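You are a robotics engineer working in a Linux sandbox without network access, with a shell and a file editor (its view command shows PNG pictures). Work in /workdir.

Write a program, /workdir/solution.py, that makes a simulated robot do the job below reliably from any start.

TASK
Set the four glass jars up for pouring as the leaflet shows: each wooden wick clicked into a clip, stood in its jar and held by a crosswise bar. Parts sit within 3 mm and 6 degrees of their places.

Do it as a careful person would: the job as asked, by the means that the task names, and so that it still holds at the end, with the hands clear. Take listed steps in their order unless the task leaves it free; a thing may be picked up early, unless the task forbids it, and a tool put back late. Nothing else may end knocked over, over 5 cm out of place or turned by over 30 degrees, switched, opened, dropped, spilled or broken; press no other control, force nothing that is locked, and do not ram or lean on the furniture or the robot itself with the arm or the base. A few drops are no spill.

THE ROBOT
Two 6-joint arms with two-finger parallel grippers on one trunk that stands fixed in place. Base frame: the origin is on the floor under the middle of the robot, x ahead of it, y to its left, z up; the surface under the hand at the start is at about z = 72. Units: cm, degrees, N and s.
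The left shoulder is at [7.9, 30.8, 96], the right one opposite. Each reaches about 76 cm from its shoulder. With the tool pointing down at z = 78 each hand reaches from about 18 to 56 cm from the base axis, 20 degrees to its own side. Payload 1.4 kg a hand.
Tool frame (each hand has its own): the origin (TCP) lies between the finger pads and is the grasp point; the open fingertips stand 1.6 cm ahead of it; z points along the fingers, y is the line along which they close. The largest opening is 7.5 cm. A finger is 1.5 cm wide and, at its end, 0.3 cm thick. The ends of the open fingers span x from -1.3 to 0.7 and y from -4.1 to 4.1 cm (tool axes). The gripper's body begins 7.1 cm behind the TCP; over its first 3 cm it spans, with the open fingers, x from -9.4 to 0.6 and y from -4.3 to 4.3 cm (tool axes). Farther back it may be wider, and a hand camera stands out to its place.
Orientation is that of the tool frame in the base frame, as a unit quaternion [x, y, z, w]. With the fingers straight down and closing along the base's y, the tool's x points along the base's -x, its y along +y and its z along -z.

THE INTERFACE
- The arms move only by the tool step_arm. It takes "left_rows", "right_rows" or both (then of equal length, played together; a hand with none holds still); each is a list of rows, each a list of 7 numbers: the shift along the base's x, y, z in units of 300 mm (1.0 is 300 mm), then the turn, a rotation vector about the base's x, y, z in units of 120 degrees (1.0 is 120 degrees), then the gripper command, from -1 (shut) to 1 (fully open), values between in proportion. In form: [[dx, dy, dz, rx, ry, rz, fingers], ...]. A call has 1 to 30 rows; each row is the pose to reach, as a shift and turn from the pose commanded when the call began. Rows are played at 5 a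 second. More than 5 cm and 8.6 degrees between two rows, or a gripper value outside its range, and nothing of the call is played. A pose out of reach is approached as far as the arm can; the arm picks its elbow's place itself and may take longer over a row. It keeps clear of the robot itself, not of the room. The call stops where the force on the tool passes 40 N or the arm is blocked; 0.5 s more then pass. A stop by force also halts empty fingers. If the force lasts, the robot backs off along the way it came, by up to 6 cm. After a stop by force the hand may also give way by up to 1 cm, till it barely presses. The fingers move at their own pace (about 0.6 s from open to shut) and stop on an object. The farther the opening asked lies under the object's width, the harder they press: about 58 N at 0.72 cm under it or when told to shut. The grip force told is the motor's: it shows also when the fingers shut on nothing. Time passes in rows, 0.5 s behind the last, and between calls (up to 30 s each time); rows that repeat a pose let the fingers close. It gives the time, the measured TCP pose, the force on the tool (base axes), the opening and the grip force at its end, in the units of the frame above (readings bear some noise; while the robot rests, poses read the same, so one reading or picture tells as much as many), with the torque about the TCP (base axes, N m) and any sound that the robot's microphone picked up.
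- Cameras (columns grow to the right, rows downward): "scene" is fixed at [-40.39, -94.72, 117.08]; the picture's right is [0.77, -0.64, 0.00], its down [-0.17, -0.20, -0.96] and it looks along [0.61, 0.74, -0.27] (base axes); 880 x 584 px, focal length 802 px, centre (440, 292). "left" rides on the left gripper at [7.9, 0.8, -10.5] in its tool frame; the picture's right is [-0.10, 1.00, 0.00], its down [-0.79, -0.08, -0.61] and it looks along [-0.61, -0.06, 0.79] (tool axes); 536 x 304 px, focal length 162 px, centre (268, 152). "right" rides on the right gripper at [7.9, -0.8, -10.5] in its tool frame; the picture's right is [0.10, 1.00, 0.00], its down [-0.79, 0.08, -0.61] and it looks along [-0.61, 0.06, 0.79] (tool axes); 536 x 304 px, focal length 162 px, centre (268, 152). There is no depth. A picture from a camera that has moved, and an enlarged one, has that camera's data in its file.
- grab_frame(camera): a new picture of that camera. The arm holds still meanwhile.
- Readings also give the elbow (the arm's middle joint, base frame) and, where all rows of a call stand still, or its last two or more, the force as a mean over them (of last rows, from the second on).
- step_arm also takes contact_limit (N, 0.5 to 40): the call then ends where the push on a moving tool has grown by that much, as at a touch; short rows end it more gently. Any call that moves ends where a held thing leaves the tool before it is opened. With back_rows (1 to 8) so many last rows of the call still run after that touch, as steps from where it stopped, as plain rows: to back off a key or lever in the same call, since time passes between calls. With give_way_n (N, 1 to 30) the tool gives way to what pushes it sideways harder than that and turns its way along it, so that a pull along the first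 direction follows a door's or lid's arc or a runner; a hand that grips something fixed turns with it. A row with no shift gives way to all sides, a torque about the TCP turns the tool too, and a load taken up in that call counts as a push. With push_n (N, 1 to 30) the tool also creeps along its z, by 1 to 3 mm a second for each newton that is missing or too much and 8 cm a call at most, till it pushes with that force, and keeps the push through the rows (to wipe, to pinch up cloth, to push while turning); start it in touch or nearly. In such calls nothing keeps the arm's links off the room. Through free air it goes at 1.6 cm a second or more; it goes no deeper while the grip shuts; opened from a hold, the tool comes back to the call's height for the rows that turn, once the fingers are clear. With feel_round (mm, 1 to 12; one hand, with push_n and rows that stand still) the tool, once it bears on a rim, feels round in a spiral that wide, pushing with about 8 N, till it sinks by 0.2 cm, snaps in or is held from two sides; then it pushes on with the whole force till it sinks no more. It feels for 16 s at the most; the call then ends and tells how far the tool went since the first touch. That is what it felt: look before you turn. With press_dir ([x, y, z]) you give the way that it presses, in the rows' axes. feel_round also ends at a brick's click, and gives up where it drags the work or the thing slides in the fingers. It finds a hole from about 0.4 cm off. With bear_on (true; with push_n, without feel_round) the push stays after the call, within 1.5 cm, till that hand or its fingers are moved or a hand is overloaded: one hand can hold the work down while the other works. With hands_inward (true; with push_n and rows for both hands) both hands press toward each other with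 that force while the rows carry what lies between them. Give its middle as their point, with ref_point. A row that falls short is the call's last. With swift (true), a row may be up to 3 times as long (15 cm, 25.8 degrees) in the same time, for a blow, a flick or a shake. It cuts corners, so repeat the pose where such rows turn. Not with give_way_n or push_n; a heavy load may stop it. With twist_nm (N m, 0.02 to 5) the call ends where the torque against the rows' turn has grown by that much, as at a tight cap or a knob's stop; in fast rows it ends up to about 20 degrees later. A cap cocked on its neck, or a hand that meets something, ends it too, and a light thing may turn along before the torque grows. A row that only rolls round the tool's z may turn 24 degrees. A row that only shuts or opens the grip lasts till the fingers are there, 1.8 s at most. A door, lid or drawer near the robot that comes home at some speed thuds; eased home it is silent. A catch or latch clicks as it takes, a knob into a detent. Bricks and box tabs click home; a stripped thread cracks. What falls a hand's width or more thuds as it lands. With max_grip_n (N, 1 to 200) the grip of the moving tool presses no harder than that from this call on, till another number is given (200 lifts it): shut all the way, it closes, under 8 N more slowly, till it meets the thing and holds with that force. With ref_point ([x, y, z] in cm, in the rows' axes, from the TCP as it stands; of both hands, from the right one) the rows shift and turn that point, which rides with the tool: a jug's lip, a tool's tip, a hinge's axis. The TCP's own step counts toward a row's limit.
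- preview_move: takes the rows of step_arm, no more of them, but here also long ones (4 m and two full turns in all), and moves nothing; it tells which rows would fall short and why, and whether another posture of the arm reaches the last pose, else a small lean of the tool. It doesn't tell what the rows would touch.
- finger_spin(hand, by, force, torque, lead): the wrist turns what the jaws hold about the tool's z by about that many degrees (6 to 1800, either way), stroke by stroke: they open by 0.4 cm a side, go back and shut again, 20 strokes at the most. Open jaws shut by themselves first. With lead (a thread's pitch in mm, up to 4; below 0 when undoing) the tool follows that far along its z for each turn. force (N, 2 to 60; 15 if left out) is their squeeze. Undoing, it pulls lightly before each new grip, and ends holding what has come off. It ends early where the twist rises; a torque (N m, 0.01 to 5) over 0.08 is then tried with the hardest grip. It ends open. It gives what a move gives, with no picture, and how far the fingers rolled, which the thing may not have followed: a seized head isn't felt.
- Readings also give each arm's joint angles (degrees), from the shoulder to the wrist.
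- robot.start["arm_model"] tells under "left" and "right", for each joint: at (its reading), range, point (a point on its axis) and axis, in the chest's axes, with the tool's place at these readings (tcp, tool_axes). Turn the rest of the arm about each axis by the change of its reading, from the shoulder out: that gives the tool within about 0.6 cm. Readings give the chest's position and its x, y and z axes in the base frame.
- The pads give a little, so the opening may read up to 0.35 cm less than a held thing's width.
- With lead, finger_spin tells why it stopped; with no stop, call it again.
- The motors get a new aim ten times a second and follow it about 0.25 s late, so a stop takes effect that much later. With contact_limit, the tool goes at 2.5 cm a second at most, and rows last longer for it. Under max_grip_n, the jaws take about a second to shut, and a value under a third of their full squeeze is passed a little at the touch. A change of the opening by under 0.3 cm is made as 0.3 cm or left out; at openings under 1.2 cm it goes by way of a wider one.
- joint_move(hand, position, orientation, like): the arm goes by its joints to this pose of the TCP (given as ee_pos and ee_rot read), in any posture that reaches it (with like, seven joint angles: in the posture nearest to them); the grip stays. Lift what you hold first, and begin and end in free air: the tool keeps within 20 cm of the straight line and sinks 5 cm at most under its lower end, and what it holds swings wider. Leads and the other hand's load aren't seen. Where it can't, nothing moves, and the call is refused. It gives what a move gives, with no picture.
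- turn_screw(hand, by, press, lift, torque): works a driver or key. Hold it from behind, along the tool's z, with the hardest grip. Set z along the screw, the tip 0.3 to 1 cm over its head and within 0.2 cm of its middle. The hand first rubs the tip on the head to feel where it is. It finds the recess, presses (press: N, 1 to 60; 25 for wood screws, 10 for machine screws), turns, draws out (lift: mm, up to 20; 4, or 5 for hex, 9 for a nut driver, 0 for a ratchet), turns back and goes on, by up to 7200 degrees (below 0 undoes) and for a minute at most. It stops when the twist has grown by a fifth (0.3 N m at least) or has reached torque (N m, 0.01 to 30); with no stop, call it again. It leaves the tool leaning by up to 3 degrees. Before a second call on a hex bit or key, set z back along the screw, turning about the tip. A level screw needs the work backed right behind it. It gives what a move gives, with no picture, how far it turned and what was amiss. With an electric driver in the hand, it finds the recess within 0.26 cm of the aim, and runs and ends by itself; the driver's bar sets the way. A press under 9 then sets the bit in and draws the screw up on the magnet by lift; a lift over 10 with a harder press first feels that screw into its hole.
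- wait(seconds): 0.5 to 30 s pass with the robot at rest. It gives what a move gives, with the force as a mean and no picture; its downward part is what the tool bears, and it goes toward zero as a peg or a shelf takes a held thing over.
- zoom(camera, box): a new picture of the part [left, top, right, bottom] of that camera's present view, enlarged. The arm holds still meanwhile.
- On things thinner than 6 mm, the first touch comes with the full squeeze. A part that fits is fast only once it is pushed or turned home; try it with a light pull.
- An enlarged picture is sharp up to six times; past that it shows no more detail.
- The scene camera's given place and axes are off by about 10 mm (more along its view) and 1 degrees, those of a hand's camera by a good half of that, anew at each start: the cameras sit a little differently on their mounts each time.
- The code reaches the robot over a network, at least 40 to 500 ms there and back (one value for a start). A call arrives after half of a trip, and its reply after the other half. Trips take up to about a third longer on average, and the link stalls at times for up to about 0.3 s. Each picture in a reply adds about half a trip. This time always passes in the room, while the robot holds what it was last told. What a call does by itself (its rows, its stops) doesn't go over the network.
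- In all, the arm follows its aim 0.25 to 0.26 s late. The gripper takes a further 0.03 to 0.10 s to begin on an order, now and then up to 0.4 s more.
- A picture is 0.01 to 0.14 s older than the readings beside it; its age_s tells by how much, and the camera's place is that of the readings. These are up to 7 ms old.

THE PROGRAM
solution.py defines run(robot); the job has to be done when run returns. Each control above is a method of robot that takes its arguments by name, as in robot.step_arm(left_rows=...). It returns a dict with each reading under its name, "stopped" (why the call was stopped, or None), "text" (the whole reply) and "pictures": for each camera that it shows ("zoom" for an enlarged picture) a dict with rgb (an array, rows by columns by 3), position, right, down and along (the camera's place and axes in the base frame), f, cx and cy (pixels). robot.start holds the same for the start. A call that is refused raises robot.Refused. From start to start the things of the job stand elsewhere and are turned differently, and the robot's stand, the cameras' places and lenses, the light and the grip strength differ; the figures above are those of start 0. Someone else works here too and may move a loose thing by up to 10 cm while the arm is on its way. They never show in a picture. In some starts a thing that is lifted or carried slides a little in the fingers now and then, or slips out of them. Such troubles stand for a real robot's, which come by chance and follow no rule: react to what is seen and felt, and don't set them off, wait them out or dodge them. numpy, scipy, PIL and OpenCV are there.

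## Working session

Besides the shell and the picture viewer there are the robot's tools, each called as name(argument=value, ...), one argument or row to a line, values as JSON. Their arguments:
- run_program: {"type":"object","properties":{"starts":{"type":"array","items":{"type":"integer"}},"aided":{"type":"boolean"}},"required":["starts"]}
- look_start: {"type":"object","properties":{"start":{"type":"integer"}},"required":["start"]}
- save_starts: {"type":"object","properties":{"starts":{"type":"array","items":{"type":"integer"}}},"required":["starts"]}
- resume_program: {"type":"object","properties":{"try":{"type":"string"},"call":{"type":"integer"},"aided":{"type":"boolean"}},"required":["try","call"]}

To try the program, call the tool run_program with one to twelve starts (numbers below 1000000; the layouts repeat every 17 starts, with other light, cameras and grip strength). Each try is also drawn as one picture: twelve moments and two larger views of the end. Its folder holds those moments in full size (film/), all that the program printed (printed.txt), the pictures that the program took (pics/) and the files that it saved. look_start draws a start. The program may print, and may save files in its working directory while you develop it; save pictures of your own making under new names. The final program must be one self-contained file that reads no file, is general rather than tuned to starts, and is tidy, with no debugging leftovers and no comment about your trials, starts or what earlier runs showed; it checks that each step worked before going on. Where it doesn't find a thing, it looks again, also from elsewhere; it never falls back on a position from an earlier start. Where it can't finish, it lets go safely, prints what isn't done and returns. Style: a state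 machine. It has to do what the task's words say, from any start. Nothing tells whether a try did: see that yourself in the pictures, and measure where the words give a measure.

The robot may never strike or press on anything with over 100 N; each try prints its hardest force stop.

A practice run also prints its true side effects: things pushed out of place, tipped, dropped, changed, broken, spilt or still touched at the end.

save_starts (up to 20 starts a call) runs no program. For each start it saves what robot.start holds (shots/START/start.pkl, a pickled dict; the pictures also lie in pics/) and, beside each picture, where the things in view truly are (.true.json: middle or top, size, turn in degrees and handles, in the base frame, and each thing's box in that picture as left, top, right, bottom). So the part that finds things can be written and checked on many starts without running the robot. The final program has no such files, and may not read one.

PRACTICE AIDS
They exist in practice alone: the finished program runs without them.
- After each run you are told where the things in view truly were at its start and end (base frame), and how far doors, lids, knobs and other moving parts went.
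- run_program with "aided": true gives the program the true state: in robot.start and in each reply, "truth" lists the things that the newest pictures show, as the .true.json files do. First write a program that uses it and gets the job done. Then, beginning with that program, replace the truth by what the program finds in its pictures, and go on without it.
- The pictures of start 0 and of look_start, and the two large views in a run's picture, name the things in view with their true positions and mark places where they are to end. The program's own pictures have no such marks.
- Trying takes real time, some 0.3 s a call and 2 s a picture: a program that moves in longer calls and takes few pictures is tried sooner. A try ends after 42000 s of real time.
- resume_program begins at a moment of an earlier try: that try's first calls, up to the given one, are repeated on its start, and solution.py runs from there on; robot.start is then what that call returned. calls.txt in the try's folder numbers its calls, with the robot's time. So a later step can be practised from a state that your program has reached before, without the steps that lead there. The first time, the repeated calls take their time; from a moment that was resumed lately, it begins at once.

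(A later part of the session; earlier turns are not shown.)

```bash
cd /workdir && wc -l src/*.py && cat src/models.py
```

```text
   210 src/arm.py
    30 src/dbg.py
   147 src/geo.py
   107 src/hand.py
   558 src/job.py
   291 src/models.py
   278 src/scene.py
   230 src/shape.py
   234 src/sight.py
    38 src/t_body.py
    17 src/t_hyst.py
    32 src/t_ident.py
    18 src/t_j4.py
    22 src/t_kin.py
    50 src/t_move.py
    39 src/t_pics.py
    29 src/t_pics2.py
    18 src/t_ring.py
    20 src/t_snap.py
    26 src/t_survey.py
     5 src/t_tie.py
    68 src/t_wick.py
    62 src/view.py
  2529 total


TABLE = 72.0
MAT, TRAY = 0.8, 0.4


class Jar(Shape):
    """A glass from some height up. Only its outline, its mouth and the near half of its floor show well."""
    RADIUS, HEIGHT, FLOOR, BED, HEEL = 2.8, 6.8, 0.45, 0.52, 0.33

    def __init__(self, low=0.0):
        super().__init__(0.3, 0.14, (0, 0, self.HEIGHT))
        for z, radius in ((self.HEIGHT, self.RADIUS), (self.HEIGHT, 2.5), (self.FLOOR, 2.5)):
            self.add(*circle(0, 0, z, radius, 48))
        self.add(*circle(0, 0, self.HEEL, self.RADIUS - self.HEEL, 48))
        self.low = low
        self.corners = np.vstack([circle(0, 0, z, 2.9, 12)[0] for z in (0, self.HEIGHT)])

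    def outline(self, eye):
        over, under = np.sign(eye[2] - self.HEIGHT), np.sign(-eye[2])
        points, outward = self.points.copy(), np.cross(self.tangents, Z)
        facing = np.sum((eye - points) * outward, 1)
        seen = facing * np.repeat([-over, over > 0, -under, -under], 48) > -1.5
        heel = outward[-48:] * abs(eye[2]) - np.outer(np.abs(facing[-48:]), Z)
        points[-48:] += self.HEEL * heel / np.linalg.norm(heel, axis=1, keepdims=True)
        seen &= points[:, 2] >= self.low
        parts = [(points[seen], self.tangents[seen])]
        toward = math.atan2(eye[1], eye[0])
        aside = math.acos(min(1.0, self.RADIUS / max(np.hypot(*eye[:2]), 1e-6)))
        for angle in (toward - aside, toward + aside) if aside > 0.3 else ():
            x, y = self.RADIUS * math.cos(angle), self.RADIUS * math.sin(angle)
            parts.append(segment((x, y, self.low + 0.3), (x, y, 6.6), 0.35))
        return np.vstack([p[0] for p in parts]), np.vstack([p[1] for p in parts])


class Jig(Shape):
    """The board, x along its row of pockets, with jars in the filled ones."""
    POCKETS = 8.2 * np.array([-1.5, -0.5, 0.5, 1.5])
    TOP, FLOOR = 2.8, 1.03
    JAR = Jar(TOP - FLOOR)

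    def __init__(self, filled=()):
        super().__init__(0.8, 0.25, (0, 0, self.TOP))
        self.filled = filled
        self.loop(rectangle(-17.2, 17.2, -5, 5, self.TOP))
        self.loop(rectangle(-17.2, 17.2, -5, 5, 0.3))
        self.block(cuboid(-17.2, 17.2, -5, 5, 0.3, 2.7))
        for k, x in enumerate(self.POCKETS):
            self.add(*circle(x, 0, 2.7, 2.84, 40))
            if k in filled:
                self.block(np.vstack([circle(x, 0, z, 2.8, 12)[0] for z in (self.TOP, self.FLOOR + Jar.HEIGHT)]))

    def outline(self, eye):
        parts = [super().outline(eye)]
        for k, x in enumerate(self.POCKETS):
            if k in self.filled:
                points, tangents = self.JAR.outline(eye - (x, 0, self.FLOOR))
                points, seen = points + (x, 0, self.FLOOR), np.arange(len(points)) % 2 == 0
            else:
                points, tangents = circle(x, 0, self.FLOOR + 0.07, 2.78, 30)
                mouth = points + (eye - points) * (self.TOP - self.FLOOR) / (eye[2] - self.FLOOR)
                seen = np.hypot(mouth[:, 0] - x, mouth[:, 1]) < 2.74
            parts.append((points[seen], tangents[seen]))
        return np.vstack([p[0] for p in parts]), np.vstack([p[1] for p in parts])


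class Kit(Shape):
    """The mat with the wick rack on its far edge; the origin lies under the rack's middle."""
    SLOTS = np.array([8.1, 2.7, -2.7, -8.1])
    NEAR, FAR, SIDE, TOP = -19.55, 1.5, 11.14, 3.25
    MIDDLE = (-11.5, 0.0, 0.0)

    def __init__(self):
        super().__init__(0.7, 0.25, (0, 0, MAT))
        for z in (MAT, self.TOP):
            self.loop(rectangle(-1.62, 1.62, -10.82, 10.82, z))
        self.block(cuboid(-1.62, 1.62, -10.82, 10.82, MAT, self.TOP))
        for y in (-10.82, -5.4, 0, 5.4, 10.82):
            self.edge((-1.62, y, MAT), (-1.62, y, self.TOP), 0.5)
            if abs(y) < 6:
                self.edge((-1.62, y, self.TOP), (1.62, y, self.TOP), 0.5)
        for z in (0.1, 0.7):
            self.loop(rectangle(self.NEAR, self.FAR, -self.SIDE, self.SIDE, z))
        self.block(cuboid(self.NEAR, self.FAR, -self.SIDE, self.SIDE, 0.1, 0.7))


class Wick(Shape):
    """The wooden strip from some height up; it stands upright with its width along x."""
    LENGTH, HALF, THIN = 9.5, 0.65, 0.06

    def __init__(self, low=0.0):
        super().__init__(0.2, 0.05, (0, 0, (low + self.LENGTH) / 2))
        corners = rectangle(-self.HALF, self.HALF, -self.THIN, self.THIN, low)
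        for x, y, z in corners:
            self.edge((x, y, z), (x, y, self.LENGTH), 0.25)
        self.loop(rectangle(-self.HALF, self.HALF, -self.THIN, self.THIN, self.LENGTH), 0.12)
        if not low:
            self.loop(corners, 0.12)
        self.block(cuboid(-self.HALF, self.HALF, -self.THIN, self.THIN, low, self.LENGTH))


class Clip(Shape):
    """A plate with two fins that flare at the top; the slit runs along x."""
    BASE, REST = 0.1, 0.2

    def __init__(self):
        super().__init__(0.15, 0.06, (0, 0, 0.3))
        self.loop(rectangle(-1.1, 1.1, -0.9, 0.9, self.BASE), 0.1)
        self.block(cuboid(-1.1, 1.1, -0.9, 0.9, 0, self.BASE))
        section = [(0.064, 0), (0.064, 0.626), (0.29, 1.225), (0.427, 1.217), (0.192, 0.796), (0.192, 0)]
        for side in (-1, 1):
            ends = [np.array([(x, side * y, self.BASE + z) for y, z in section]) for x in (-0.758, 0.758)]
            self.block(np.vstack([end[[0, 1, 4, 5]] for end in ends]))
            self.block(np.vstack([end[1:5] for end in ends]))
            for a, b in zip(*ends):
                self.edge(a, b)
            for end in ends:
                self.loop(end)


class Stalk(Clip):
    """A wick that is clicked into its clip."""
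    HEIGHT = Clip.BASE + Wick.LENGTH

    def __init__(self):
        super().__init__()
        wick = Wick(0.7)
        self.add(wick.points + self.BASE * Z, wick.tangents)
        self.block(cuboid(-Wick.HALF, Wick.HALF, -Wick.THIN, Wick.THIN, self.BASE, self.HEIGHT))


class Bar(Shape):
    """A slab with a slot, on two feet; its length runs along x."""
    SLAB, TOP = 0.7, 1.6

    def __init__(self):
        super().__init__(0.25, 0.1, (0, 0, self.TOP))
        self.loop(rectangle(-3.8, 3.8, -1.1, 1.1, self.TOP))
        self.loop(rectangle(-0.783, 0.783, -0.129, 0.129, self.TOP), 0.13)
        self.loop(rectangle(-1.12, 1.12, -0.5, 0.5, self.SLAB))
        self.block(cuboid(-3.8, 3.8, -1.1, 1.1, self.SLAB, self.TOP))
        foot = [(3.8, self.TOP), (3.8, 0), (2.99, 0), (2.72, 0.35), (2.72, self.SLAB)]
        for y in (-1.1, 1.1):
            self.edge((-2.72, y, self.SLAB), (2.72, y, self.SLAB))
        for side in (-1, 1):
            faces = [np.array([(side * x, y, z) for x, z in foot]) for y in (-1.1, 1.1)]
            self.block(np.vstack(faces))
            for face in faces:
                for a, b in zip(face, face[1:]):
                    self.edge(a, b)
            for i in (1, 2):
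                self.edge(faces[0][i], faces[1][i])


class Threaded(Stalk):
    """A clipped wick under the bar that holds it."""

    def __init__(self):
        super().__init__()
        rim = Jar.HEIGHT - Jar.BED
        self.block(cuboid(-3.8, 3.8, -1.1, 1.1, rim, rim + Bar.TOP - Bar.SLAB))


class Fingers(Shape):
    """The fingers' outlines as their own camera sees them, in the tool frame less an origin."""

    def __init__(self, width, origin):
        super().__init__(0.12)
        outer = [(0.65, 0.22, 1.46), (0.65, 0.29, 1.16), (0.65, 0.70, -1.19), (0.65, 2.44, -5.34)]
        inner = [(-0.57, 0, 1.46), (-1.33, 0, 0.66), (-1.73, 0, 0.16), (-2.42, 0, -0.84), (-4.0, 0, -3.34)]
        tip = [(0.65, 0.03, 1.59), (0.65, 0.15, 1.59)]
        for side in (-1, 1):
            for line, step in ((outer, None), (inner, None), (tip, 0.02)):
                points = np.array([(x, side * (y + width / 2), z) for x, y, z in line]) - origin
                    self.edge(a, b, step)


def gripper_blocks(width):
    """The convex parts of a gripper, in its tool frame."""
    sections = [(1.62, -0.6, 0.25), (0.66, -1.4, 0.42), (-1.19, -2.7, 0.75), (-5.34, -5.4, 2.5), (-7.1, -6.6, 3.0)]
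    blocks = [cuboid(-9.4, 0.65, -4.8, 4.8, -10.5, -7.0)]
    for side in (-1, 1):
        rings = [rectangle(x, 0.66, side * width / 2, side * (width / 2 + thick), z) for z, x, thick in sections]
        blocks += [np.vstack(pair) for pair in zip(rings, rings[1:])]
    return blocks


def hand_points(width):
    """Points all over a gripper, its camera and its wrist, in the tool frame."""
    points = []
    for z in (1.5, 0.6, -0.5, -1.6, -2.8, -4.2, -5.6):
        far, thick = np.interp(-z, [-1.62, 1.19, 5.34], [-0.6, -2.7, -5.4]), np.interp(-z, [-1.62, 1.19, 5.34], [0.25, 0.75, 2.5])
        points += [(x, side * (width / 2 + thick), z) for x in np.linspace(far, 0.65, 3) for side in (-1, 1)]
    points += [(x, y, z) for x in np.linspace(-9.4, 0.6, 5) for y in (-4.8, -2.4, 0, 2.4, 4.8) for z in (-7.1, -10.1)]
    points += [(x, y, -11.5) for x in (3, 5) for y in (-1.5, 1.5)]
    points += [(x, y, z) for x in (6.4, 8.2, 10) for y in (-2.6, 0, 2.6) for z in (-9.3, -13.3)]
    return np.vstack([points] + [circle(0, 0, z, 4, 8)[0] for z in (-14, -19)])


@dataclass(eq=False)
class Grasp:
    """One way to hold a thing. A makeshift one only serves to set a fallen thing up again."""
    tool: np.ndarray            # the tool's pose in the thing's frame
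    width: float
    opening: float
    cost: float = 0.0
    release: np.ndarray = field(default_factory=lambda: np.eye(4))  # its pose over the ground as it is let go
    rest: np.ndarray = field(default_factory=lambda: np.eye(4))     # and as it then comes to rest
    makeshift: bool = False


def pinch(yaw, lean, height, pad):
    """The tool's pose that has a point of a thing's axis between the fingers, pad ahead of the TCP."""
    axes = tool_axes(yaw, lean)
    return pose(axes, height * Z - pad * axes[:, 2])


def from_above(yaws, height, pad, width, opening, cost=0.0):
    return [Grasp(pinch(yaw, lean, height, pad), width, opening, cost + ((lean - 18) / 20) ** 2)
            for yaw in yaws for lean in (3, 12, 20, 28, 35, -6, -15)]


def bar_rolls():
    """Grasps that roll a bar most of the way from its side to its feet, or from its back to its side."""
    for side in (-1, 1):
        on_side = pose(turn(X, 90 * side), (0, side * 1.15, 1.1))
        on_back = pose(turn(X, 180), (0, 0, Bar.TOP))
        for yaw in (0, 180):
            for lean in (0, 15, 28):
                yield Grasp(inverse(on_side) @ pinch(yaw, lean, 1.85, 0.9), 0.9, 2.6, lean / 30,
                            pose(turn(X, 30 * side), (0, 0, 0.55)), makeshift=True)
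                yield Grasp(inverse(on_back) @ pinch(yaw, lean, 1.1, 1.1), 2.2, 3.7, lean / 30,
                            pose(turn(X, 118 * side), (0, 0, 1.75)), on_side, True)


def jar_rolls():
    """Grasps across a lying jar that turn it so far that it rocks onto its base, or that only lay it down elsewhere."""
    lying = pose(turn(X, 90), (0, Jar.HEIGHT / 2, Jar.RADIUS))
    for yaw, way in ((90, 1), (270, -1)):
        for lean, left in ((42, 0), (42, 12), (32, 12), (32, 20), (20, 20)):
            tool = inverse(pose(turn(X, 90), 4.0 * Y)) @ pinch(yaw, way * lean, 0, -0.3)
            release = pose(turn(X, left), 2.5 * math.sin(math.radians(left)) * Z)
            yield Grasp(tool, 5.6, 7.3, (left / 18) ** 2, release, makeshift=True)
        for lean in (0, -15, 15, -30):
            tool = inverse(lying) @ pinch(yaw, way * lean, Jar.RADIUS, -0.3)
            yield Grasp(tool, 5.6, 7.3, abs(lean) / 30, lying, lying, True)


@dataclass(eq=False)
class Kind:
    """How one sort of thing is seen and handled. Lengths in cm, in the thing's own frame."""
    name: str
    shape: Shape
    bulk: tuple                 # half length, half width, rounding and height
    spread: tuple               # how far a pose that was seen before may be off
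    step: float = 360           # how finely its turn is searched
    turns: tuple = (0, 180)     # turns about its z that leave it the same
    grasps: list = ()
    force: float = 200.0
    hover: float = 0.0          # how far over the grip the fingers are clear of it
    lift: float = 2.5           # how far it is raised over what it stood on
    seat: float = 0.0           # height of its place over a pocket's floor
    entry: float = 0.0          # how far over that place it first meets something
    slants: list = field(default_factory=list)  # poses over the ground when it leans on an edge
    falls: list = field(default_factory=list)   # poses over the ground when it has fallen over

    @property
    def approach(self):
        """From how far over its place at a pocket it is lowered."""
        return self.entry + self.lift - 1


JAR = Kind("jar", Jar(), (0, 0, 2.8, 6.8), (1, 1, 0.7, 2.5, 2.5, 0.01), 15, range(0, 360, 20),
           grasps=[*from_above(range(0, 360, 20), 4.6, 0, 5.6, 7.3), *jar_rolls()], force=30, hover=5.4, lift=3.6, entry=1.7,
           slants=[pose(turn(turn(Z, yaw) @ X, 20), Z / 2) for yaw in (0, 60, 120)],
           falls=[pose(turn(X, 88), (0, 3.4, 3.0))])
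WICK = Kind("wick", Wick(), (0.65, 0, 0.5, 9.5), (0.3, 0.3, 0.2, 2, 2, 3), 10,
            grasps=from_above((0, 180), 8.9, 0, 0.1, 2.4), hover=3.8)
CLIP = Kind("clip", Clip(), (1.1, 0.9, 0, 1.3), (1, 1, 0.4, 5, 5, 5), 15,
            grasps=from_above((0, 180), 1.3, 0.9, 0.8, 2.6) + from_above((90, 270), 1.3, 0.9, 1.5, 3.2),
            force=20, hover=3.0, slants=[pose(turn(axis, 25)) for axis in (X, Y)])
STALK = Kind("clipped wick", Stalk(), (0.65, 0.3, 0.5, 9.6), (1, 1, 0.3, 2, 2, 4), 15,
             grasps=from_above((0, 180), 9.0, 0, 0.1, 2.4), hover=3.8, seat=Jar.BED, entry=Jar.HEIGHT - 0.5,
             slants=[pose(turn(unit(axis), 20), 0.3 * Z) for axis in (X, Y, X + Y, X - Y)])
BAR = Kind("bar", Bar(), (3.8, 1.1, 0, 1.6), (1, 1, 0.5, 5, 5, 4), 6,
           grasps=[*from_above((0, 180), 1.25, 0.9, 2.2, 3.7), *from_above((0, 180), 1.7, 0.9, 2.2, 3.4, 1.0), *bar_rolls()],
           force=30, hover=4.6, seat=Jar.HEIGHT - Bar.SLAB, entry=3.45,
           slants=[pose(turn(X, 22))], falls=[pose(turn(X, 90), (0, 0.8, 1.1)), pose(turn(X, 180), (0, 0, Bar.TOP))])
JIG = Kind("jig", Jig(), (17.2, 5, 0, Jig.TOP), (2, 2, 1.5, 3, 3, 3))
KIT = Kind("mat", Kit(), (1.62, 10.82, 0, Kit.TOP), (2, 2, 1.5, 3, 3, 3))
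```

```bash
cd /workdir && cat -n src/scene.py
```

```text
     1	
     2	
     3	@dataclass(eq=False)
     4	class Thing:
     5	    kind: Kind
     6	    place: np.ndarray
     7	    pocket: int = None                          # the pocket at which it has been put
     8	    done: bool = False                          # it was seen to sit there as it should
     9	    tried: list = field(default_factory=list)   # the grasps with which something went wrong
    10	
    11	    @property
    12	    def corners(self):
    13	        return apply(self.place, self.kind.shape.corners)
    14	
    15	    @property
    16	    def middle(self):
    17	        return apply(self.place, self.kind.bulk[3] / 2 * Z)
    18	
    19	    @property
    20	    def fallen(self):
    21	        return tilt(self.place) > 45
    22	
    23	    def hover(self, grasp):
    24	        """The pose of the tool from which it comes down to a grasp."""
    25	        way = Z if self.fallen else self.place[:3, 2]
    26	        return pose(None, way * self.kind.hover) @ self.place @ grasp.tool
    27	
    28	
    29	def distances(points, place, bulk):
    30	    """How far points lie from a box with rounded upright edges."""
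    31	    length, width, rounding, height = bulk
    32	    local = apply(inverse(place), points)
    33	    beside = np.linalg.norm(np.maximum(np.abs(local[..., :2]) - (length, width), 0), axis=-1) - rounding
    34	    return np.hypot(np.maximum(beside, 0), np.maximum(np.abs(local[..., 2] - height / 2) - height / 2, 0))
    35	
    36	
    37	def hull_points(kind):
    38	    """Points all round a thing, in its own frame; the first twelve are its footprint."""
    39	    length, width, rounding, height = kind.bulk
    40	    ring = circle(0, 0, 0, 1, 12)[0]
    41	    ring = ring * rounding + np.clip(ring * 1.5, -1, 1) * (length, width, 0)
    42	    return np.vstack([ring + z * Z for z in np.linspace(0, height, 2 + int(height / 2.5))])
    43	
    44	
    45	class Scene:
    46	    """What is known of the things on the table."""
    47	    TRUNK = shift(0, 0, 60), (17.8, 60, 0, 27.5)
    48	
    49	    def __init__(self):
    50	        self.kit, self.jig = None, None
    51	        self.things, self.lost = [], []
    52	        self.stands, self.blocked = [], []  # where jars stood on the tray; spots at which nothing could be set down
    53	
    54	    def missing(self, kind):
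    55	        """How many things of a kind are not known to lie anywhere."""
    56	        if kind is STALK:
    57	            return min(self.missing(WICK), self.missing(CLIP))
    58	        return 4 - sum(thing.kind is kind or thing.kind is STALK and kind in (WICK, CLIP) for thing in self.things)
    59	
    60	    def enter(self, kind, place):
    61	        """A thing is seen at this pose. Gives it as it is known, or None if another thing takes up that room."""
    62	        new = Thing(kind, place)
    63	        for thing in self.things + self.lost:
    64	            if distances(new.middle, thing.place, thing.kind.bulk) < 0.5:
    65	                if thing.kind is kind:
    66	                    new = thing
    67	                    break
    68	                if thing in self.things and (thing.kind is not JAR or thing.pocket is None):
    69	                    return None
    70	        if not new.done:
    71	            new.place, new.pocket = place, self.pocket_at(place[:3, 3])
    72	        if new not in self.things:
    73	            self.things.append(new)
    74	        self.lost = [thing for thing in self.lost if thing is not new]
    75	        return new
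    76	
    77	    def loose(self, kind):
    78	        return [thing for thing in self.things if thing.kind is kind and not thing.done]
    79	
    80	    def at_pocket(self, kind, pocket):
    81	        return next((thing for thing in self.things if thing.kind is kind and thing.pocket == pocket), None)
    82	
    83	    def inserts(self, pocket):
    84	        """The wick and the bar that have been put at a pocket."""
    85	        return [thing for thing in self.things if thing.pocket == pocket and thing.kind in (STALK, BAR)]
    86	
    87	    def seated(self, kind, pocket):
    88	        return any(thing.kind is kind and thing.pocket == pocket and thing.done for thing in self.things)
    89	
    90	    def ready_clips(self):
    91	        return [clip for clip in self.loose(CLIP) if tilt(clip.place) < 4 and len(clip.tried) < 2]
    92	
    93	    def racked(self, thing):
    94	        return thing.kind is WICK and distances(apply(thing.place, Z), self.kit.place, KIT.bulk) == 0
    95	
    96	    def seat(self, kind, pocket):
    97	        """Where a thing belongs in a pocket: crosswise to the jig."""
    98	        return self.jig.place @ upright(Jig.POCKETS[pocket], 0, Jig.FLOOR + kind.seat, 90)
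    99	
   100	    def pocket_at(self, point):
   101	        """The pocket that a point lies over, or None."""
   102	        return next((k for k in range(4) if apart(self.seat(JAR, k), pose(None, point)) < Jar.RADIUS), None)
   103	
   104	    def floor(self, kind, point):
   105	        """The height at which a thing stands at a point."""
   106	        pocket = self.pocket_at(point)
   107	        if pocket is not None:
   108	            return self.seat(STALK if kind is CLIP else kind, pocket)[2, 3]
   109	        return TABLE + Jig.TOP if self.beside_jig(point) == 0 else self.ground(point)
   110	
   111	    def homes(self, kind):
   112	        """The places off the table where a thing that is missed may yet stand."""
   113	        if kind is WICK:
   114	            return [self.kit.place @ shift(0, y, MAT) for y in Kit.SLOTS]
   115	        return [self.seat(kind, k) for k in range(4) if kind is not CLIP and not self.at_pocket(kind, k)]
   116	
   117	    def inset(self, points):
   118	        """How far inside the mat's rim points lie."""
   119	        x, y, _ = apply(inverse(self.kit.place), points).T
   120	        return np.minimum(np.minimum(x - Kit.NEAR, Kit.FAR - x), Kit.SIDE - np.abs(y))
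   121	
   122	    def ground(self, points):
   123	        return TABLE + MAT * (self.inset(points) > 0)
   124	
   125	    def beside_jig(self, point):
   126	        """How far a point lies beside the jig."""
   127	        return float(distances(np.r_[point[:2], TABLE], self.jig.place, JIG.bulk))
   128	
   129	    def bases(self, point):
   130	        """The jig and the mat, the nearer one first."""
   131	        return (self.kit, self.jig) if -self.inset(point) < self.beside_jig(point) else (self.jig, self.kit)
   132	
   133	    def move_base(self, base, place):
   134	        """The jig or the mat has been moved, with all that stands on it."""
   135	        change = place @ inverse(base.place)
   136	        for thing in self.things:
   137	            if thing.pocket is not None if base is self.jig else self.inset(thing.middle) > 0:
   138	                thing.place = change @ thing.place
   139	        base.place = place
   140	
   141	    def clearance(self, points, skip=()):
   142	        """How near points come to what stands on the table, to the leaflet behind the rack or to the robot's trunk."""
   143	        boxes = [(thing.place, thing.kind.bulk) for thing in self.things + [self.kit, self.jig] if thing not in skip]
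   144	        boxes += [(self.kit.place @ pose(turn(Y, 15), (6, 9, 0)), (2, 24, 0, 34)), self.TRUNK]
   145	        return min(distances(points, place, bulk).min() for place, bulk in boxes)
   146	
   147	
   148	class Planner:
   149	    """Weighs the ways to take and to put a thing: which hand, turned how, leaning how far."""
   150	    RELAY = 3.0
   151	
   152	    def __init__(self, scene, hands):
   153	        self.scene, self.hands = scene, hands
   154	
   155	    def effort(self, hand, place, opening, rise, skip):
   156	        """The cost of working at this pose of the tool and coming down to it by rise."""
   157	        points = apply(place, hand_points(opening))
   158	        if hand.stretch(place) > 54 or np.min(points[:, 2] - self.scene.ground(points)) < 0:
   159	            return math.inf
   160	        room = min(self.scene.clearance(points + z * Z, skip) for z in (0, rise / 2, rise))
   161	        if room < 0.15:
   162	            return math.inf
   163	        blind = max(Scene.TRUNK[1][0] - (place @ hand.mount)[0, 3], 0)
   164	        cost = hand.strain(raised(place, rise)) + 2 * max(1.2 - room, 0) ** 2 + 0.3 * blind
   165	        return cost if math.isinf(cost) else (cost + hand.strain(place)) / 2
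   166	
   167	    def grasps(self, hand, thing):
   168	        """(cost, grasp) for each way to take a thing."""
   169	        kind, options = thing.kind, []
   170	        for grasp in kind.grasps:
   171	            place = thing.place @ grasp.tool
   172	            limit = 50 if kind is JAR and not thing.fallen else 125
   173	            if thing.fallen == (grasp.release is not None) and place[2, 2] < -0.5 and hand.aside(place) < limit:
   174	                options.append((grasp.cost + self.effort(hand, place, grasp.opening, kind.hover, [thing]), grasp))
   175	        return sorted((option for option in options if option[0] < math.inf), key=lambda option: option[0])
   176	
   177	    def putting(self, hand, kind, grasp, target, rise, skip):
   178	        """(cost, target as turned) for the best way to put a thing there."""
   179	        options = [(math.inf, target)]
   180	        for yaw in kind.turns:
   181	            place = target @ pose(turn(Z, yaw)) @ (np.eye(4) if grasp.release is None else grasp.release)
   182	            aside = hand.aside(place @ grasp.tool)
   183	            if aside < (70 if kind is JAR and grasp.release is None else 125):
   184	                effort = self.effort(hand, place @ grasp.tool, grasp.width + 1, rise, skip)
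   185	                options.append((effort + (aside / 200) ** 2, place))
   186	        return min(options, key=lambda option: option[0])
   187	
   188	    def seating(self, hand, thing, grasp, pocket):
   189	        """(cost, seat as turned) for putting a thing in its place at a pocket."""
   190	        kind = STALK if thing.kind is WICK else thing.kind
   191	        if kind is CLIP or grasp.release is not None:
   192	            return math.inf, None
   193	        skip = [thing] + [other for other in self.scene.things if other.pocket == pocket]
   194	        return self.putting(hand, kind, grasp, self.scene.seat(kind, pocket), kind.approach, skip)
   195	
   196	    def clicking(self, hand, wick, grasp, clips):
   197	        """(cost, pose of the clip as turned, clip) for the best clip to click a wick into."""
   198	        options = [(math.inf, None, None)]
   199	        for clip in clips:
   200	            cost, place = self.putting(hand, WICK, grasp, clip.place, 3.0, [wick, clip])
   201	            cost += len(clip.tried) + hand.aside(place @ grasp.tool) / 120 + apart(place, self.scene.jig.place) / 20
   202	            options.append((cost, place, clip))
   203	        return min(options, key=lambda option: option[0])
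   204	
   205	    def righting(self, hand, thing, grasp):
   206	        """The cost of setting a fallen thing up again by this grasp, where there is room."""
   207	        scene, yaws = self.scene, (0,) if thing.kind is JAR else range(0, 180, 30)
   208	        places = [upright(36, 0.45 * hand.shoulder[1], TABLE + MAT, yaw) for yaw in yaws]
   209	        skip = scene.things + [scene.kit, scene.jig]
   210	        return min(self.putting(hand, thing.kind, grasp, place, 2.5, skip)[0] for place in places)
   211	
   212	    def fetching(self, things, pocket):
   213	        """(cost, hand, thing, grasp) for the best way to get one of the things on its way to a pocket."""
   214	        choice = (math.inf, None, None, None)
   215	        for thing in things:
   216	            extra = len(thing.tried) + apart(thing.place, self.scene.seat(JAR, pocket)) / 25
   217	            for hand in self.hands:
   218	                for cost, grasp in self.grasps(hand, thing):
   219	                    cost += extra + 2 * thing.tried.count(grasp)
   220	                    if cost < choice[0] and thing.fallen:
   221	                        cost += self.righting(hand, thing, grasp)
   222	                    elif cost < choice[0] and thing.kind is WICK:
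   223	                        cost += self.clicking(hand, thing, grasp, self.scene.ready_clips())[0]
   224	                    if cost < choice[0]:
   225	                        cost += min(self.seating(hand, thing, grasp, pocket)[0], self.RELAY)
   226	                    if cost < choice[0]:
   227	                        choice = (cost, hand, thing, grasp)
   228	        return choice
   229	
   230	    def spots(self, thing):
   231	        """(cost, pose) of free and level places for a thing: on the mat, on the table to its left, or on the tray."""
   232	        scene, kind, ring = self.scene, thing.kind, hull_points(thing.kind)[:12]
   233	        least, places = {BAR: 1.2, JAR: 1.5}.get(kind, 0.9), list(scene.stands) if kind is JAR else []
   234	        for x, y in np.mgrid[Kit.NEAR:-4:1.5, -8:33:1.5].reshape(2, -1).T:
   235	            for yaw in (0,) if kind is JAR else range(0, 180, 30):
   236	                local = upright(x, y, 0, yaw)
   237	                place, inset = scene.kit.place @ local, scene.inset(apply(scene.kit.place @ local, ring))
   238	                on_mat = inset.min() > (1.8 if kind is CLIP else 0.5)
   239	                on_table = inset.max() < -0.9 and apply(local, ring)[:, 0].min() > Kit.NEAR - 1.5
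   240	                if on_mat or on_table and kind is not CLIP:
   241	                    places.append(raised(place, MAT * on_mat))
   242	        for place in places:
   243	            room = scene.clearance(np.vstack([apply(place, ring), place[:3, 3]]), [thing])
   244	            if room > least and all(apart(place, other) > 2.5 for other in scene.blocked):
   245	                yield 0.5 * max(least + 1.5 - room, 0) + 0.3 * (scene.inset(place[:3, 3]) < 0), place
   246	
   247	    def onward(self, hand, thing, spot, pocket):
   248	        """The cost of a hand's next step with a thing that has been set down on a spot."""
   249	        stand_in = Thing(thing.kind, spot)
   250	        if thing.kind is CLIP:
   251	            return min(self.clicking(hand, None, grasp, [stand_in])[0] + grasp.cost for grasp in WICK.grasps[1:5])
   252	        options = self.grasps(hand, stand_in)[:3]
   253	        return min([cost + min(self.seating(hand, stand_in, grasp, pocket)[0], 8) for cost, grasp in options] + [50])
   254	
   255	    def relaying(self, hand, thing, grasp, pocket):
   256	        """(cost, pose) for the best place to set a thing down so that its next step is easy."""
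   257	        kind = thing.kind
   258	        goal = self.scene.kit.place if kind is CLIP else self.scene.seat(JAR, pocket)
   259	        nearest = min(self.hands, key=lambda other: np.linalg.norm(goal[:3, 3] - other.shoulder))
   260	        other = next(other for other in self.hands if other is not hand)
   261	        taker = nearest if kind is CLIP or grasp.release is not None else other
   262	        takes = [g.tool for g in (WICK if kind is CLIP else kind).grasps if g.release is None and g.cost < 0.3]
   263	        release = np.eye(4) if grasp.release is None else grasp.release
   264	
   265	        def guess(spot):
   266	            turns = (spot[1] @ pose(turn(Z, yaw)) @ release @ grasp.tool for yaw in kind.turns)
   267	            stretches = min(map(hand.stretch, turns)), min(taker.stretch(spot[1] @ take) for take in takes)
   268	            return spot[0] + sum(max(stretch - 47, 0) ** 2 / 10 for stretch in stretches)
   269	
   270	        choice = (math.inf, None)
   271	        for rank, (cost, spot) in enumerate(sorted(self.spots(thing), key=guess)):
   272	            if rank > 15 and choice[0] < self.RELAY or rank > 150 and choice[0] < 50:
   273	                break
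   274	            effort, place = self.putting(hand, kind, grasp, spot, 2.5, [thing])
   275	            if cost + effort < choice[0]:
   276	                cost += effort + self.onward(taker, thing, spot, pocket)
   277	                choice = min(choice, (cost, place), key=lambda option: option[0])
   278	        return choice
```

```bash
cd /workdir && cat -n src/job.py | sed -n 1,300p
```

```text
     1	
     2	
     3	class Worker:
     4	    """The moves and looks of which the steps are made, by the hand and for the thing that are now at work."""
     5	
     6	    def __init__(self, robot):
     7	        self.left, self.right = self.hands = Hand(robot, "left"), Hand(robot, "right")
     8	        self.scene = Scene()
     9	        self.sight, self.planner = Sight(self.scene), Planner(self.scene, self.hands)
    10	        self.hand, self.thing, self.grasp = self.left, None, None
    11	        self.clue = None    # a point near which something has gone missing
    12	
    13	    def park(self, hand):
    14	        side = np.sign(hand.shoulder[1])
    15	        place = pose(tool_axes(30 * side), (27, 42 * side, TABLE + 26))
    16	        if apart(hand.place, place) > 5:
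    17	            self.cross(hand, place, None)
    18	
    19	    def travel(self, goal, opening=None):
    20	        """Go to a pose once the other hand is out of the way."""
    21	        self.park(self.right if self.hand is self.left else self.left)
    22	        self.cross(self.hand, goal, opening)
    23	
    24	    def cross(self, hand, goal, opening):
    25	        """Go to a pose over whatever stands between, with room for the arm to sag on its way."""
    26	        start, points = hand.place, hand_points(max(hand.width, opening or 0))
    27	        if hand.load:
    28	            points = np.vstack([points, apply(hand.held, hull_points(hand.load.kind))])
    29	        for height in min(start[2, 3], goal[2, 3]) + np.arange(0, 24, 1.5):
    30	            ways = [raised(end, max(height - end[2, 3], 0)) for end in (start, goal)]
    31	            step = gap(*ways)
    32	            shares = np.linspace(0, 1, 4 + int(apart(*ways) / 1.5 + np.linalg.norm(step[3:]) / 0.15))[1:-1]
    33	            cloud = np.vstack([apply(moved(ways[0], step * share), points) for share in shares])
    34	            if self.scene.clearance(np.vstack([cloud, cloud - 1.4 * Z])) > 1 and cloud[:, 2].min() > TABLE + 3:
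    35	                break
    36	        note('travel', hand.side, pz(goal @ pose(DOWN)), 'height', height, 'q', np.degrees(hand.solve(goal)[0]).round())  #D
    37	        goals = [way for way, end in zip(ways, (start, goal)) if way[2, 3] > end[2, 3] + 0.3]
    38	        hand.go(*goals, goal, speed=14 if hand.load else 24, opening=opening)
    39	
    40	    def overlook(self, centre, distance=34.0, hands=None):
    41	        """Bring a camera over a point: that of the hand with a load, or else the handiest."""
    42	        options = []
    43	        for hand in [self.hand] if self.hand.load else hands or self.hands:
    44	            for yaw in (0, hand.bearing(pose(None, centre))):
    45	                for lean in (0, 10, 20, 30):
    46	                    axes = tool_axes(yaw, lean)
    47	                    place = pose(axes, centre - axes @ (distance * unit((-0.25, 0, 1)) + hand.mount[:3, 3]))
    48	                    options.append((hand.strain(place) + lean / 15 + abs(yaw) / 60, hand, place))
    49	        cost, hand, place = min(options, key=lambda option: option[0])
    50	        if math.isinf(cost):
    51	            raise Trouble("no hand can look there")
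    52	        self.hand = hand
    53	        self.travel(place, None if hand.load else Arm.FULL)
    54	
    55	    def anchor(self, base, half=0.0):
    56	        if not self.sight.anchor(self.hand, base, half):
    57	            raise Astray(base)
    58	
    59	    def see(self, thing, half=0.4):
    60	        if not self.sight.find(self.hand, thing, half):
    61	            self.scene.things.remove(thing)
    62	            self.lose(thing)
    63	            raise Trouble(f"a {thing.kind.name} is not where it was")
    64	
    65	    def lose(self, thing):
    66	        thing.pocket, thing.done, self.clue = None, False, np.r_[thing.middle[:2], TABLE]
    67	        self.scene.lost.append(thing)
    68	
    69	    def holds(self):
    70	        """Whether the load is still in the hand. The opening tells that of all but a wick."""
    71	        hand = self.hand
    72	        return abs(hand.width - hand.grasp.width) < 0.5 and (self.sight.see_load(hand) or hand.grasp.width > 0.6)
    73	
    74	    def see_load(self):
    75	        if not self.holds():
    76	            raise Trouble(f"the {self.thing.kind.name} is not seen in the hand")
    77	
    78	    def foot(self):
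    79	        return self.hand.held[:3, 3]
    80	
    81	    def steer(self, point, target, within, measure, landing=False, rounds=4):
    82	        """Look and trim in turn, till a point of the tool is over the target."""
    83	        for attempt in range(rounds + 1):
    84	            measure()
    85	            error = np.linalg.norm(self.hand.miss(point(), target(), landing))
    86	            note('steer', error, self.hand.miss(point(), target(), landing))  #D
    87	            if error < (within * (1 + 0.2 * attempt) if attempt < rounds else 2 * within + 0.25):
    88	                return
    89	            if attempt < rounds:
    90	                self.hand.trim(point(), target(), 0.8 * within, landing)
    91	        raise Trouble(f"the {self.hand.side} hand does not come to its place")
    92	
    93	    def settle(self, seat, within, measure):
    94	        """Land the load on its seat, and again till it stands close enough. False if it does not go down."""
    95	        hand = self.hand
    96	        for attempt in range(5):
    97	            self.steer(self.foot, lambda: seat[:3, 3], 0.7 * within, measure, True, 2)
    98	            hand.land(self.foot(), seat[2, 3])
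    99	            measure()
   100	            self.see_load()
   101	            note('landed', deg(gap(seat, hand.carried)), hand.force)  #D
   102	            if hand.carried[2, 3] > seat[2, 3] + 0.5:
   103	                return False
   104	            hand.ground(seat[2, 3])
   105	            note('grounded', gap(seat, hand.carried)[:2])  #D
   106	            if apart(seat, hand.carried) < within * (1 + 0.15 * attempt) or attempt == 4:
   107	                return True
   108	            hand.go(hand.bringing(raised(seat, 0.45)), speed=3, free=False)
   109	
   110	    def plug(self, seat, lip, measure):
   111	        """Lower the load onto a seat that guides it from the height of its lip on. False if it does not go down."""
   112	        hand = self.hand
   113	        self.steer(self.foot, lambda: apply(seat, (lip - 0.1) * Z), 0.07, measure, True)
   114	        hand.land(self.foot(), seat[2, 3] + lip - 0.4, 1.0)
   115	        note('entered', deg(gap(seat, hand.carried)))  #D
   116	        hand.go(hand.bringing(raised(seat, -0.25)), speed=2.5, free=False)
   117	        measure()
   118	        self.see_load()
   119	        note('seated', deg(gap(seat, hand.carried)), hand.force)  #D
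   120	        return hand.carried[2, 3] < seat[2, 3] + 0.4
   121	
   122	    def take(self):
   123	        """Shut the fingers on the thing, which then lies square between them."""
   124	        hand, thing = self.hand, self.thing
   125	        note('grasp error', deg(gap(thing.place @ self.grasp.tool, hand.place)))  #D
   126	        hand.grasp, hand.held = self.grasp, inverse(hand.place) @ thing.place
   127	        hand.grip(0, 6, max_grip_n=thing.kind.force)
   128	        if abs(hand.width - self.grasp.width) > 0.5:
   129	            raise Trouble(f"the fingers did not shut on the {thing.kind.name}")
   130	        hand.held, hand.load, thing.pocket = hand.squared(), thing, None
   131	        self.scene.things.remove(thing)
   132	
   133	    def let_go(self):
   134	        hand, thing, grasp = self.hand, self.thing, self.hand.grasp
   135	        hand.relax()
   136	        hand.grip(min(grasp.opening, max(grasp.width + 1.2, 2.4)), 5)
   137	        thing.place, hand.load = hand.carried, None
   138	        self.scene.things.append(thing)
   139	        if grasp.release is not None:
   140	            thing.place = thing.place @ inverse(grasp.release)
   141	            hand.go(hand.place @ shift(0, 0, -3), speed=5, free=False)
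   142	        hand.go(raised(hand.place, thing.kind.hover), speed=7)
   143	
   144	    def over_clip(self, clip, height):
   145	        """The pose of the tool that holds the wick upright over a clip's plate."""
   146	        return self.hand.bringing(raised(upright(*clip.place[:3, 3], heading(clip.place)), Clip.BASE + height))
   147	
   148	    def thread(self, clip, attempt):
   149	        """Lower the wick into a clip's slit. True if it rests there close enough to the middle."""
   150	        hand = self.hand
   151	
   152	        def offset():
   153	            return apply(inverse(clip.place), hand.carried[:3, 3])
   154	
   155	        def along_slit():
   156	            across, aim = clip.place[:2, 1], apply(clip.place, 0.35 * Z)
   157	            return aim + np.r_[across * (across @ hand.miss(self.foot(), aim, True)), 0]
   158	
   159	        self.steer(self.foot, lambda: clip.place[:3, 3], 0.12, lambda: self.see(clip))
   160	        hand.go(self.over_clip(clip, 0.85), speed=3, free=False)
   161	        self.see(clip, 1.0)
   162	        note('funnel', offset())  #D
   163	        if abs(offset()[1]) > 0.2:
   164	            return False
   165	        self.steer(self.foot, along_slit, 0.09, lambda: self.see(clip, 1.0), True, 1)
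   166	        hand.land(self.foot(), clip.place[2, 3] + Clip.REST)
   167	        self.see(clip, 1.0)
   168	        note('slit', offset())  #D
   169	        if offset()[2] > 0.6:
   170	            return False
   171	        hand.ground(clip.place[2, 3] + Clip.REST)
   172	        along = self.sight.wick_in(clip)
   173	        note('slit grounded', offset(), 'seen', along)  #D
   174	        if along is not None:
   175	            hand.correct(clip.place[:3, 0] * (along - offset()[0]))
   176	        within = 0.02 * attempt - 0.05 if along is None else 0.01 * attempt + 0.075
   177	        return abs(offset()[0]) < within and abs(offset()[1]) < 0.15
   178	
   179	    def press(self):
   180	        """Push the held wick down ever harder, till it snaps or the wrist gives way."""
   181	        hand, q = self.hand, self.hand.q
   182	        for force in (8, 12, 16, 20, 24, 28):
   183	            hand.bear(q, self.foot(), [force - 2, force, force])
   184	            if "snap" in hand.heard or np.abs(hand.q - q)[3:].max() > math.radians(2):
   185	                break
   186	        note('pressed', force, hand.heard, hand.force, np.degrees(hand.q - q))  #D
   187	        hand.bear(q, self.foot(), [0.6 * force, 0.3 * force, 0])
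   188	        hand.relax()
   189	
   190	    def recast(self, kind):
   191	        """The held wick has gained a clip, or has left it behind."""
   192	        hand, scene, foot = self.hand, self.scene, self.hand.carried
   193	        if kind is WICK:
   194	            scene.enter(CLIP, upright(*foot[:2, 3], scene.floor(CLIP, foot[:3, 3]), heading(foot)))
   195	        else:
   196	            scene.things = [thing for thing in scene.things if thing.kind is not CLIP or apart(thing.place, foot) > 1.2]
   197	        self.thing.kind, self.thing.tried = kind, []
   198	        grasp = min(kind.grasps, key=lambda grasp: np.linalg.norm(gap(grasp.tool, hand.grasp.tool)))
   199	        hand.grasp, hand.held = grasp, hand.held @ shift(0, 0, Clip.BASE if kind is WICK else -Clip.BASE)
   200	
   201	    def check(self, thing):
   202	        """See whether a thing at a pocket stands as it should, and note that."""
   203	        seat = self.scene.seat(thing.kind, thing.pocket)
   204	        seen = self.sight.find(self.hand, thing, 0.6, 0.46)
   205	        askew = 0 if thing.kind is JAR else wrap(heading(thing.place) - heading(seat), 180)
   206	        level = abs(thing.place[2, 3] - seat[2, 3]) < 0.45 and tilt(thing.place) < 4
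   207	        thing.done = seen and level and apart(seat, thing.place) < 0.24 and abs(askew) < 4
   208	        note('RESULT', thing.kind.name, thing.pocket, gap(seat, thing.place)[:3], tilt(thing.place), askew, thing.done)  #D
   209	        return thing.done
   210	
   211	    def amiss(self, things, place):
   212	        """Those things at a pocket that fail the check from two points beside a pose, where a wick's face shows."""
   213	        along = self.scene.jig.place[:3, 0]
   214	        along = along * np.sign(along @ (self.hand.shoulder - place[:3, 3]))
   215	        for distance in (5.5, 8):
   216	            if things:
   217	                self.travel(pose(None, distance * along + 1.5 * Z) @ place)
   218	                self.anchor(self.scene.jig, 2.5)
   219	                things = [thing for thing in things if not self.check(thing)]
   220	        return things
   221	
   222	
   223	class Job(Worker):
   224	    """The state machine. Each state is a method that gives the next state."""
   225	    STEPS = [(JAR, pocket) for pocket in (3, 2, 1, 0)] + [(kind, pocket) for kind in (STALK, BAR) for pocket in range(4)]
   226	    PATIENCE = 16   # so many rounds are given to one step
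   227	
   228	    def __init__(self, robot):
   229	        super().__init__(robot)
   230	        self.refused = robot.Refused
   231	        self.kind, self.pocket = self.STEPS[0]
   232	        self.target, self.trouble, self.reviewed = None, None, False
   233	        self.rounds, self.searches = Counter(), Counter()
   234	        self.posts = {}     # for each pocket, the hand that last worked there and its pose over the jig
   235	
   236	    def run(self):
   237	        state = self.explore
   238	        while state:
   239	            note('==', state.__name__, DBG.clock)  #D
   240	            try:
   241	                state = state()
   242	            except (Trouble, self.refused) as trouble:
   243	                note('TROUBLE', str(trouble))  #D
   244	                print(trouble)
   245	                self.trouble, state = trouble, self.recover
   246	
   247	    @property
   248	    def step(self):
   249	        return self.kind, self.pocket
   250	
   251	    def explore(self):
   252	        """Calibrate the cameras; find the jig with the left one and the mat with the right one."""
   253	        scene, places = self.scene, []
   254	        for hand, y, kind, guess in ((self.left, 30, JIG, upright(45, 18, TABLE, -90)),
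   255	                                     (self.right, -17, KIT, upright(50, -15, TABLE, 0))):
   256	            calibrated, place = False, None
   257	            for ahead, aside in ((0, 0), (5, -7), (-4, 6), (7, 5), (-4, -8)):
   258	                hand.go(pose(tool_axes(), (33 + ahead, y + aside, TABLE + 28)), speed=24, opening=Arm.FULL)
   259	                calibrated = calibrated or hand.calibrate()
   260	                place = self.sight.discover(hand, kind, guess, (18, 22)) if calibrated else None
   261	                if place is not None:
   262	                    break
   263	            else:
   264	                print(f"the {kind.name} is not found")
   265	                return self.finish
   266	            places.append(place)
   267	        post = self.left.told[:3, 3]
   268	        scene.jig, scene.kit = Thing(JIG, places[0]), Thing(KIT, places[1])
   269	        scene.things += [Thing(WICK, place) for place in scene.homes(WICK)]
   270	        centre = apply(scene.kit.place, Kit.MIDDLE)
   271	        self.overlook(centre, hands=[self.right])
   272	        self.anchor(scene.kit, 3)
   273	        note('before', pz(scene.jig.place), pz(scene.kit.place))  #D
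   274	        self.sight.tie(self.right, self.left, post)
   275	        note('after', pz(scene.jig.place), pz(scene.kit.place))  #D
   276	        self.sight.scan(self.right, centre, (BAR, CLIP))
   277	        return self.choose
   278	
   279	    def choose(self):
   280	        """Take the leaflet's next step that is not done yet, and the easiest thing for it."""
   281	        scene = self.scene
   282	        hopeless = [pocket for (_, pocket), rounds in self.rounds.items() if rounds > self.PATIENCE]
   283	        todo = [step for step in self.STEPS if not scene.seated(*step) and step[1] not in hopeless]
   284	        if not todo:
   285	            return self.finish if self.reviewed else self.review
   286	        self.kind, self.pocket = todo[0]
   287	        self.rounds[self.step] += 1
   288	        if self.kind is JAR and not self.searches[self.step]:
   289	            return self.search
   290	        wrong = [thing for thing in scene.things if thing.pocket == self.pocket and not thing.done]
   291	        wanted = [scene.loose(self.kind)]
   292	        if self.kind is STALK and scene.loose(WICK):
   293	            wanted += [scene.loose(WICK), scene.loose(CLIP)]
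   294	        for things in [[max(wrong, key=lambda thing: thing.kind.seat)]] if wrong else wanted:
   295	            cost, hand, self.thing, self.grasp = self.planner.fetching(things, self.pocket)
   296	            if hand:
   297	                self.hand = hand
   298	                note('chosen', self.pocket, hand.side, self.thing.kind.name, cost, pz(self.thing.place), 'lean', tilt(self.grasp.tool @ pose(DOWN)))  #D
   299	                return self.pull if scene.racked(self.thing) else self.fetch
   300	        return self.search
```

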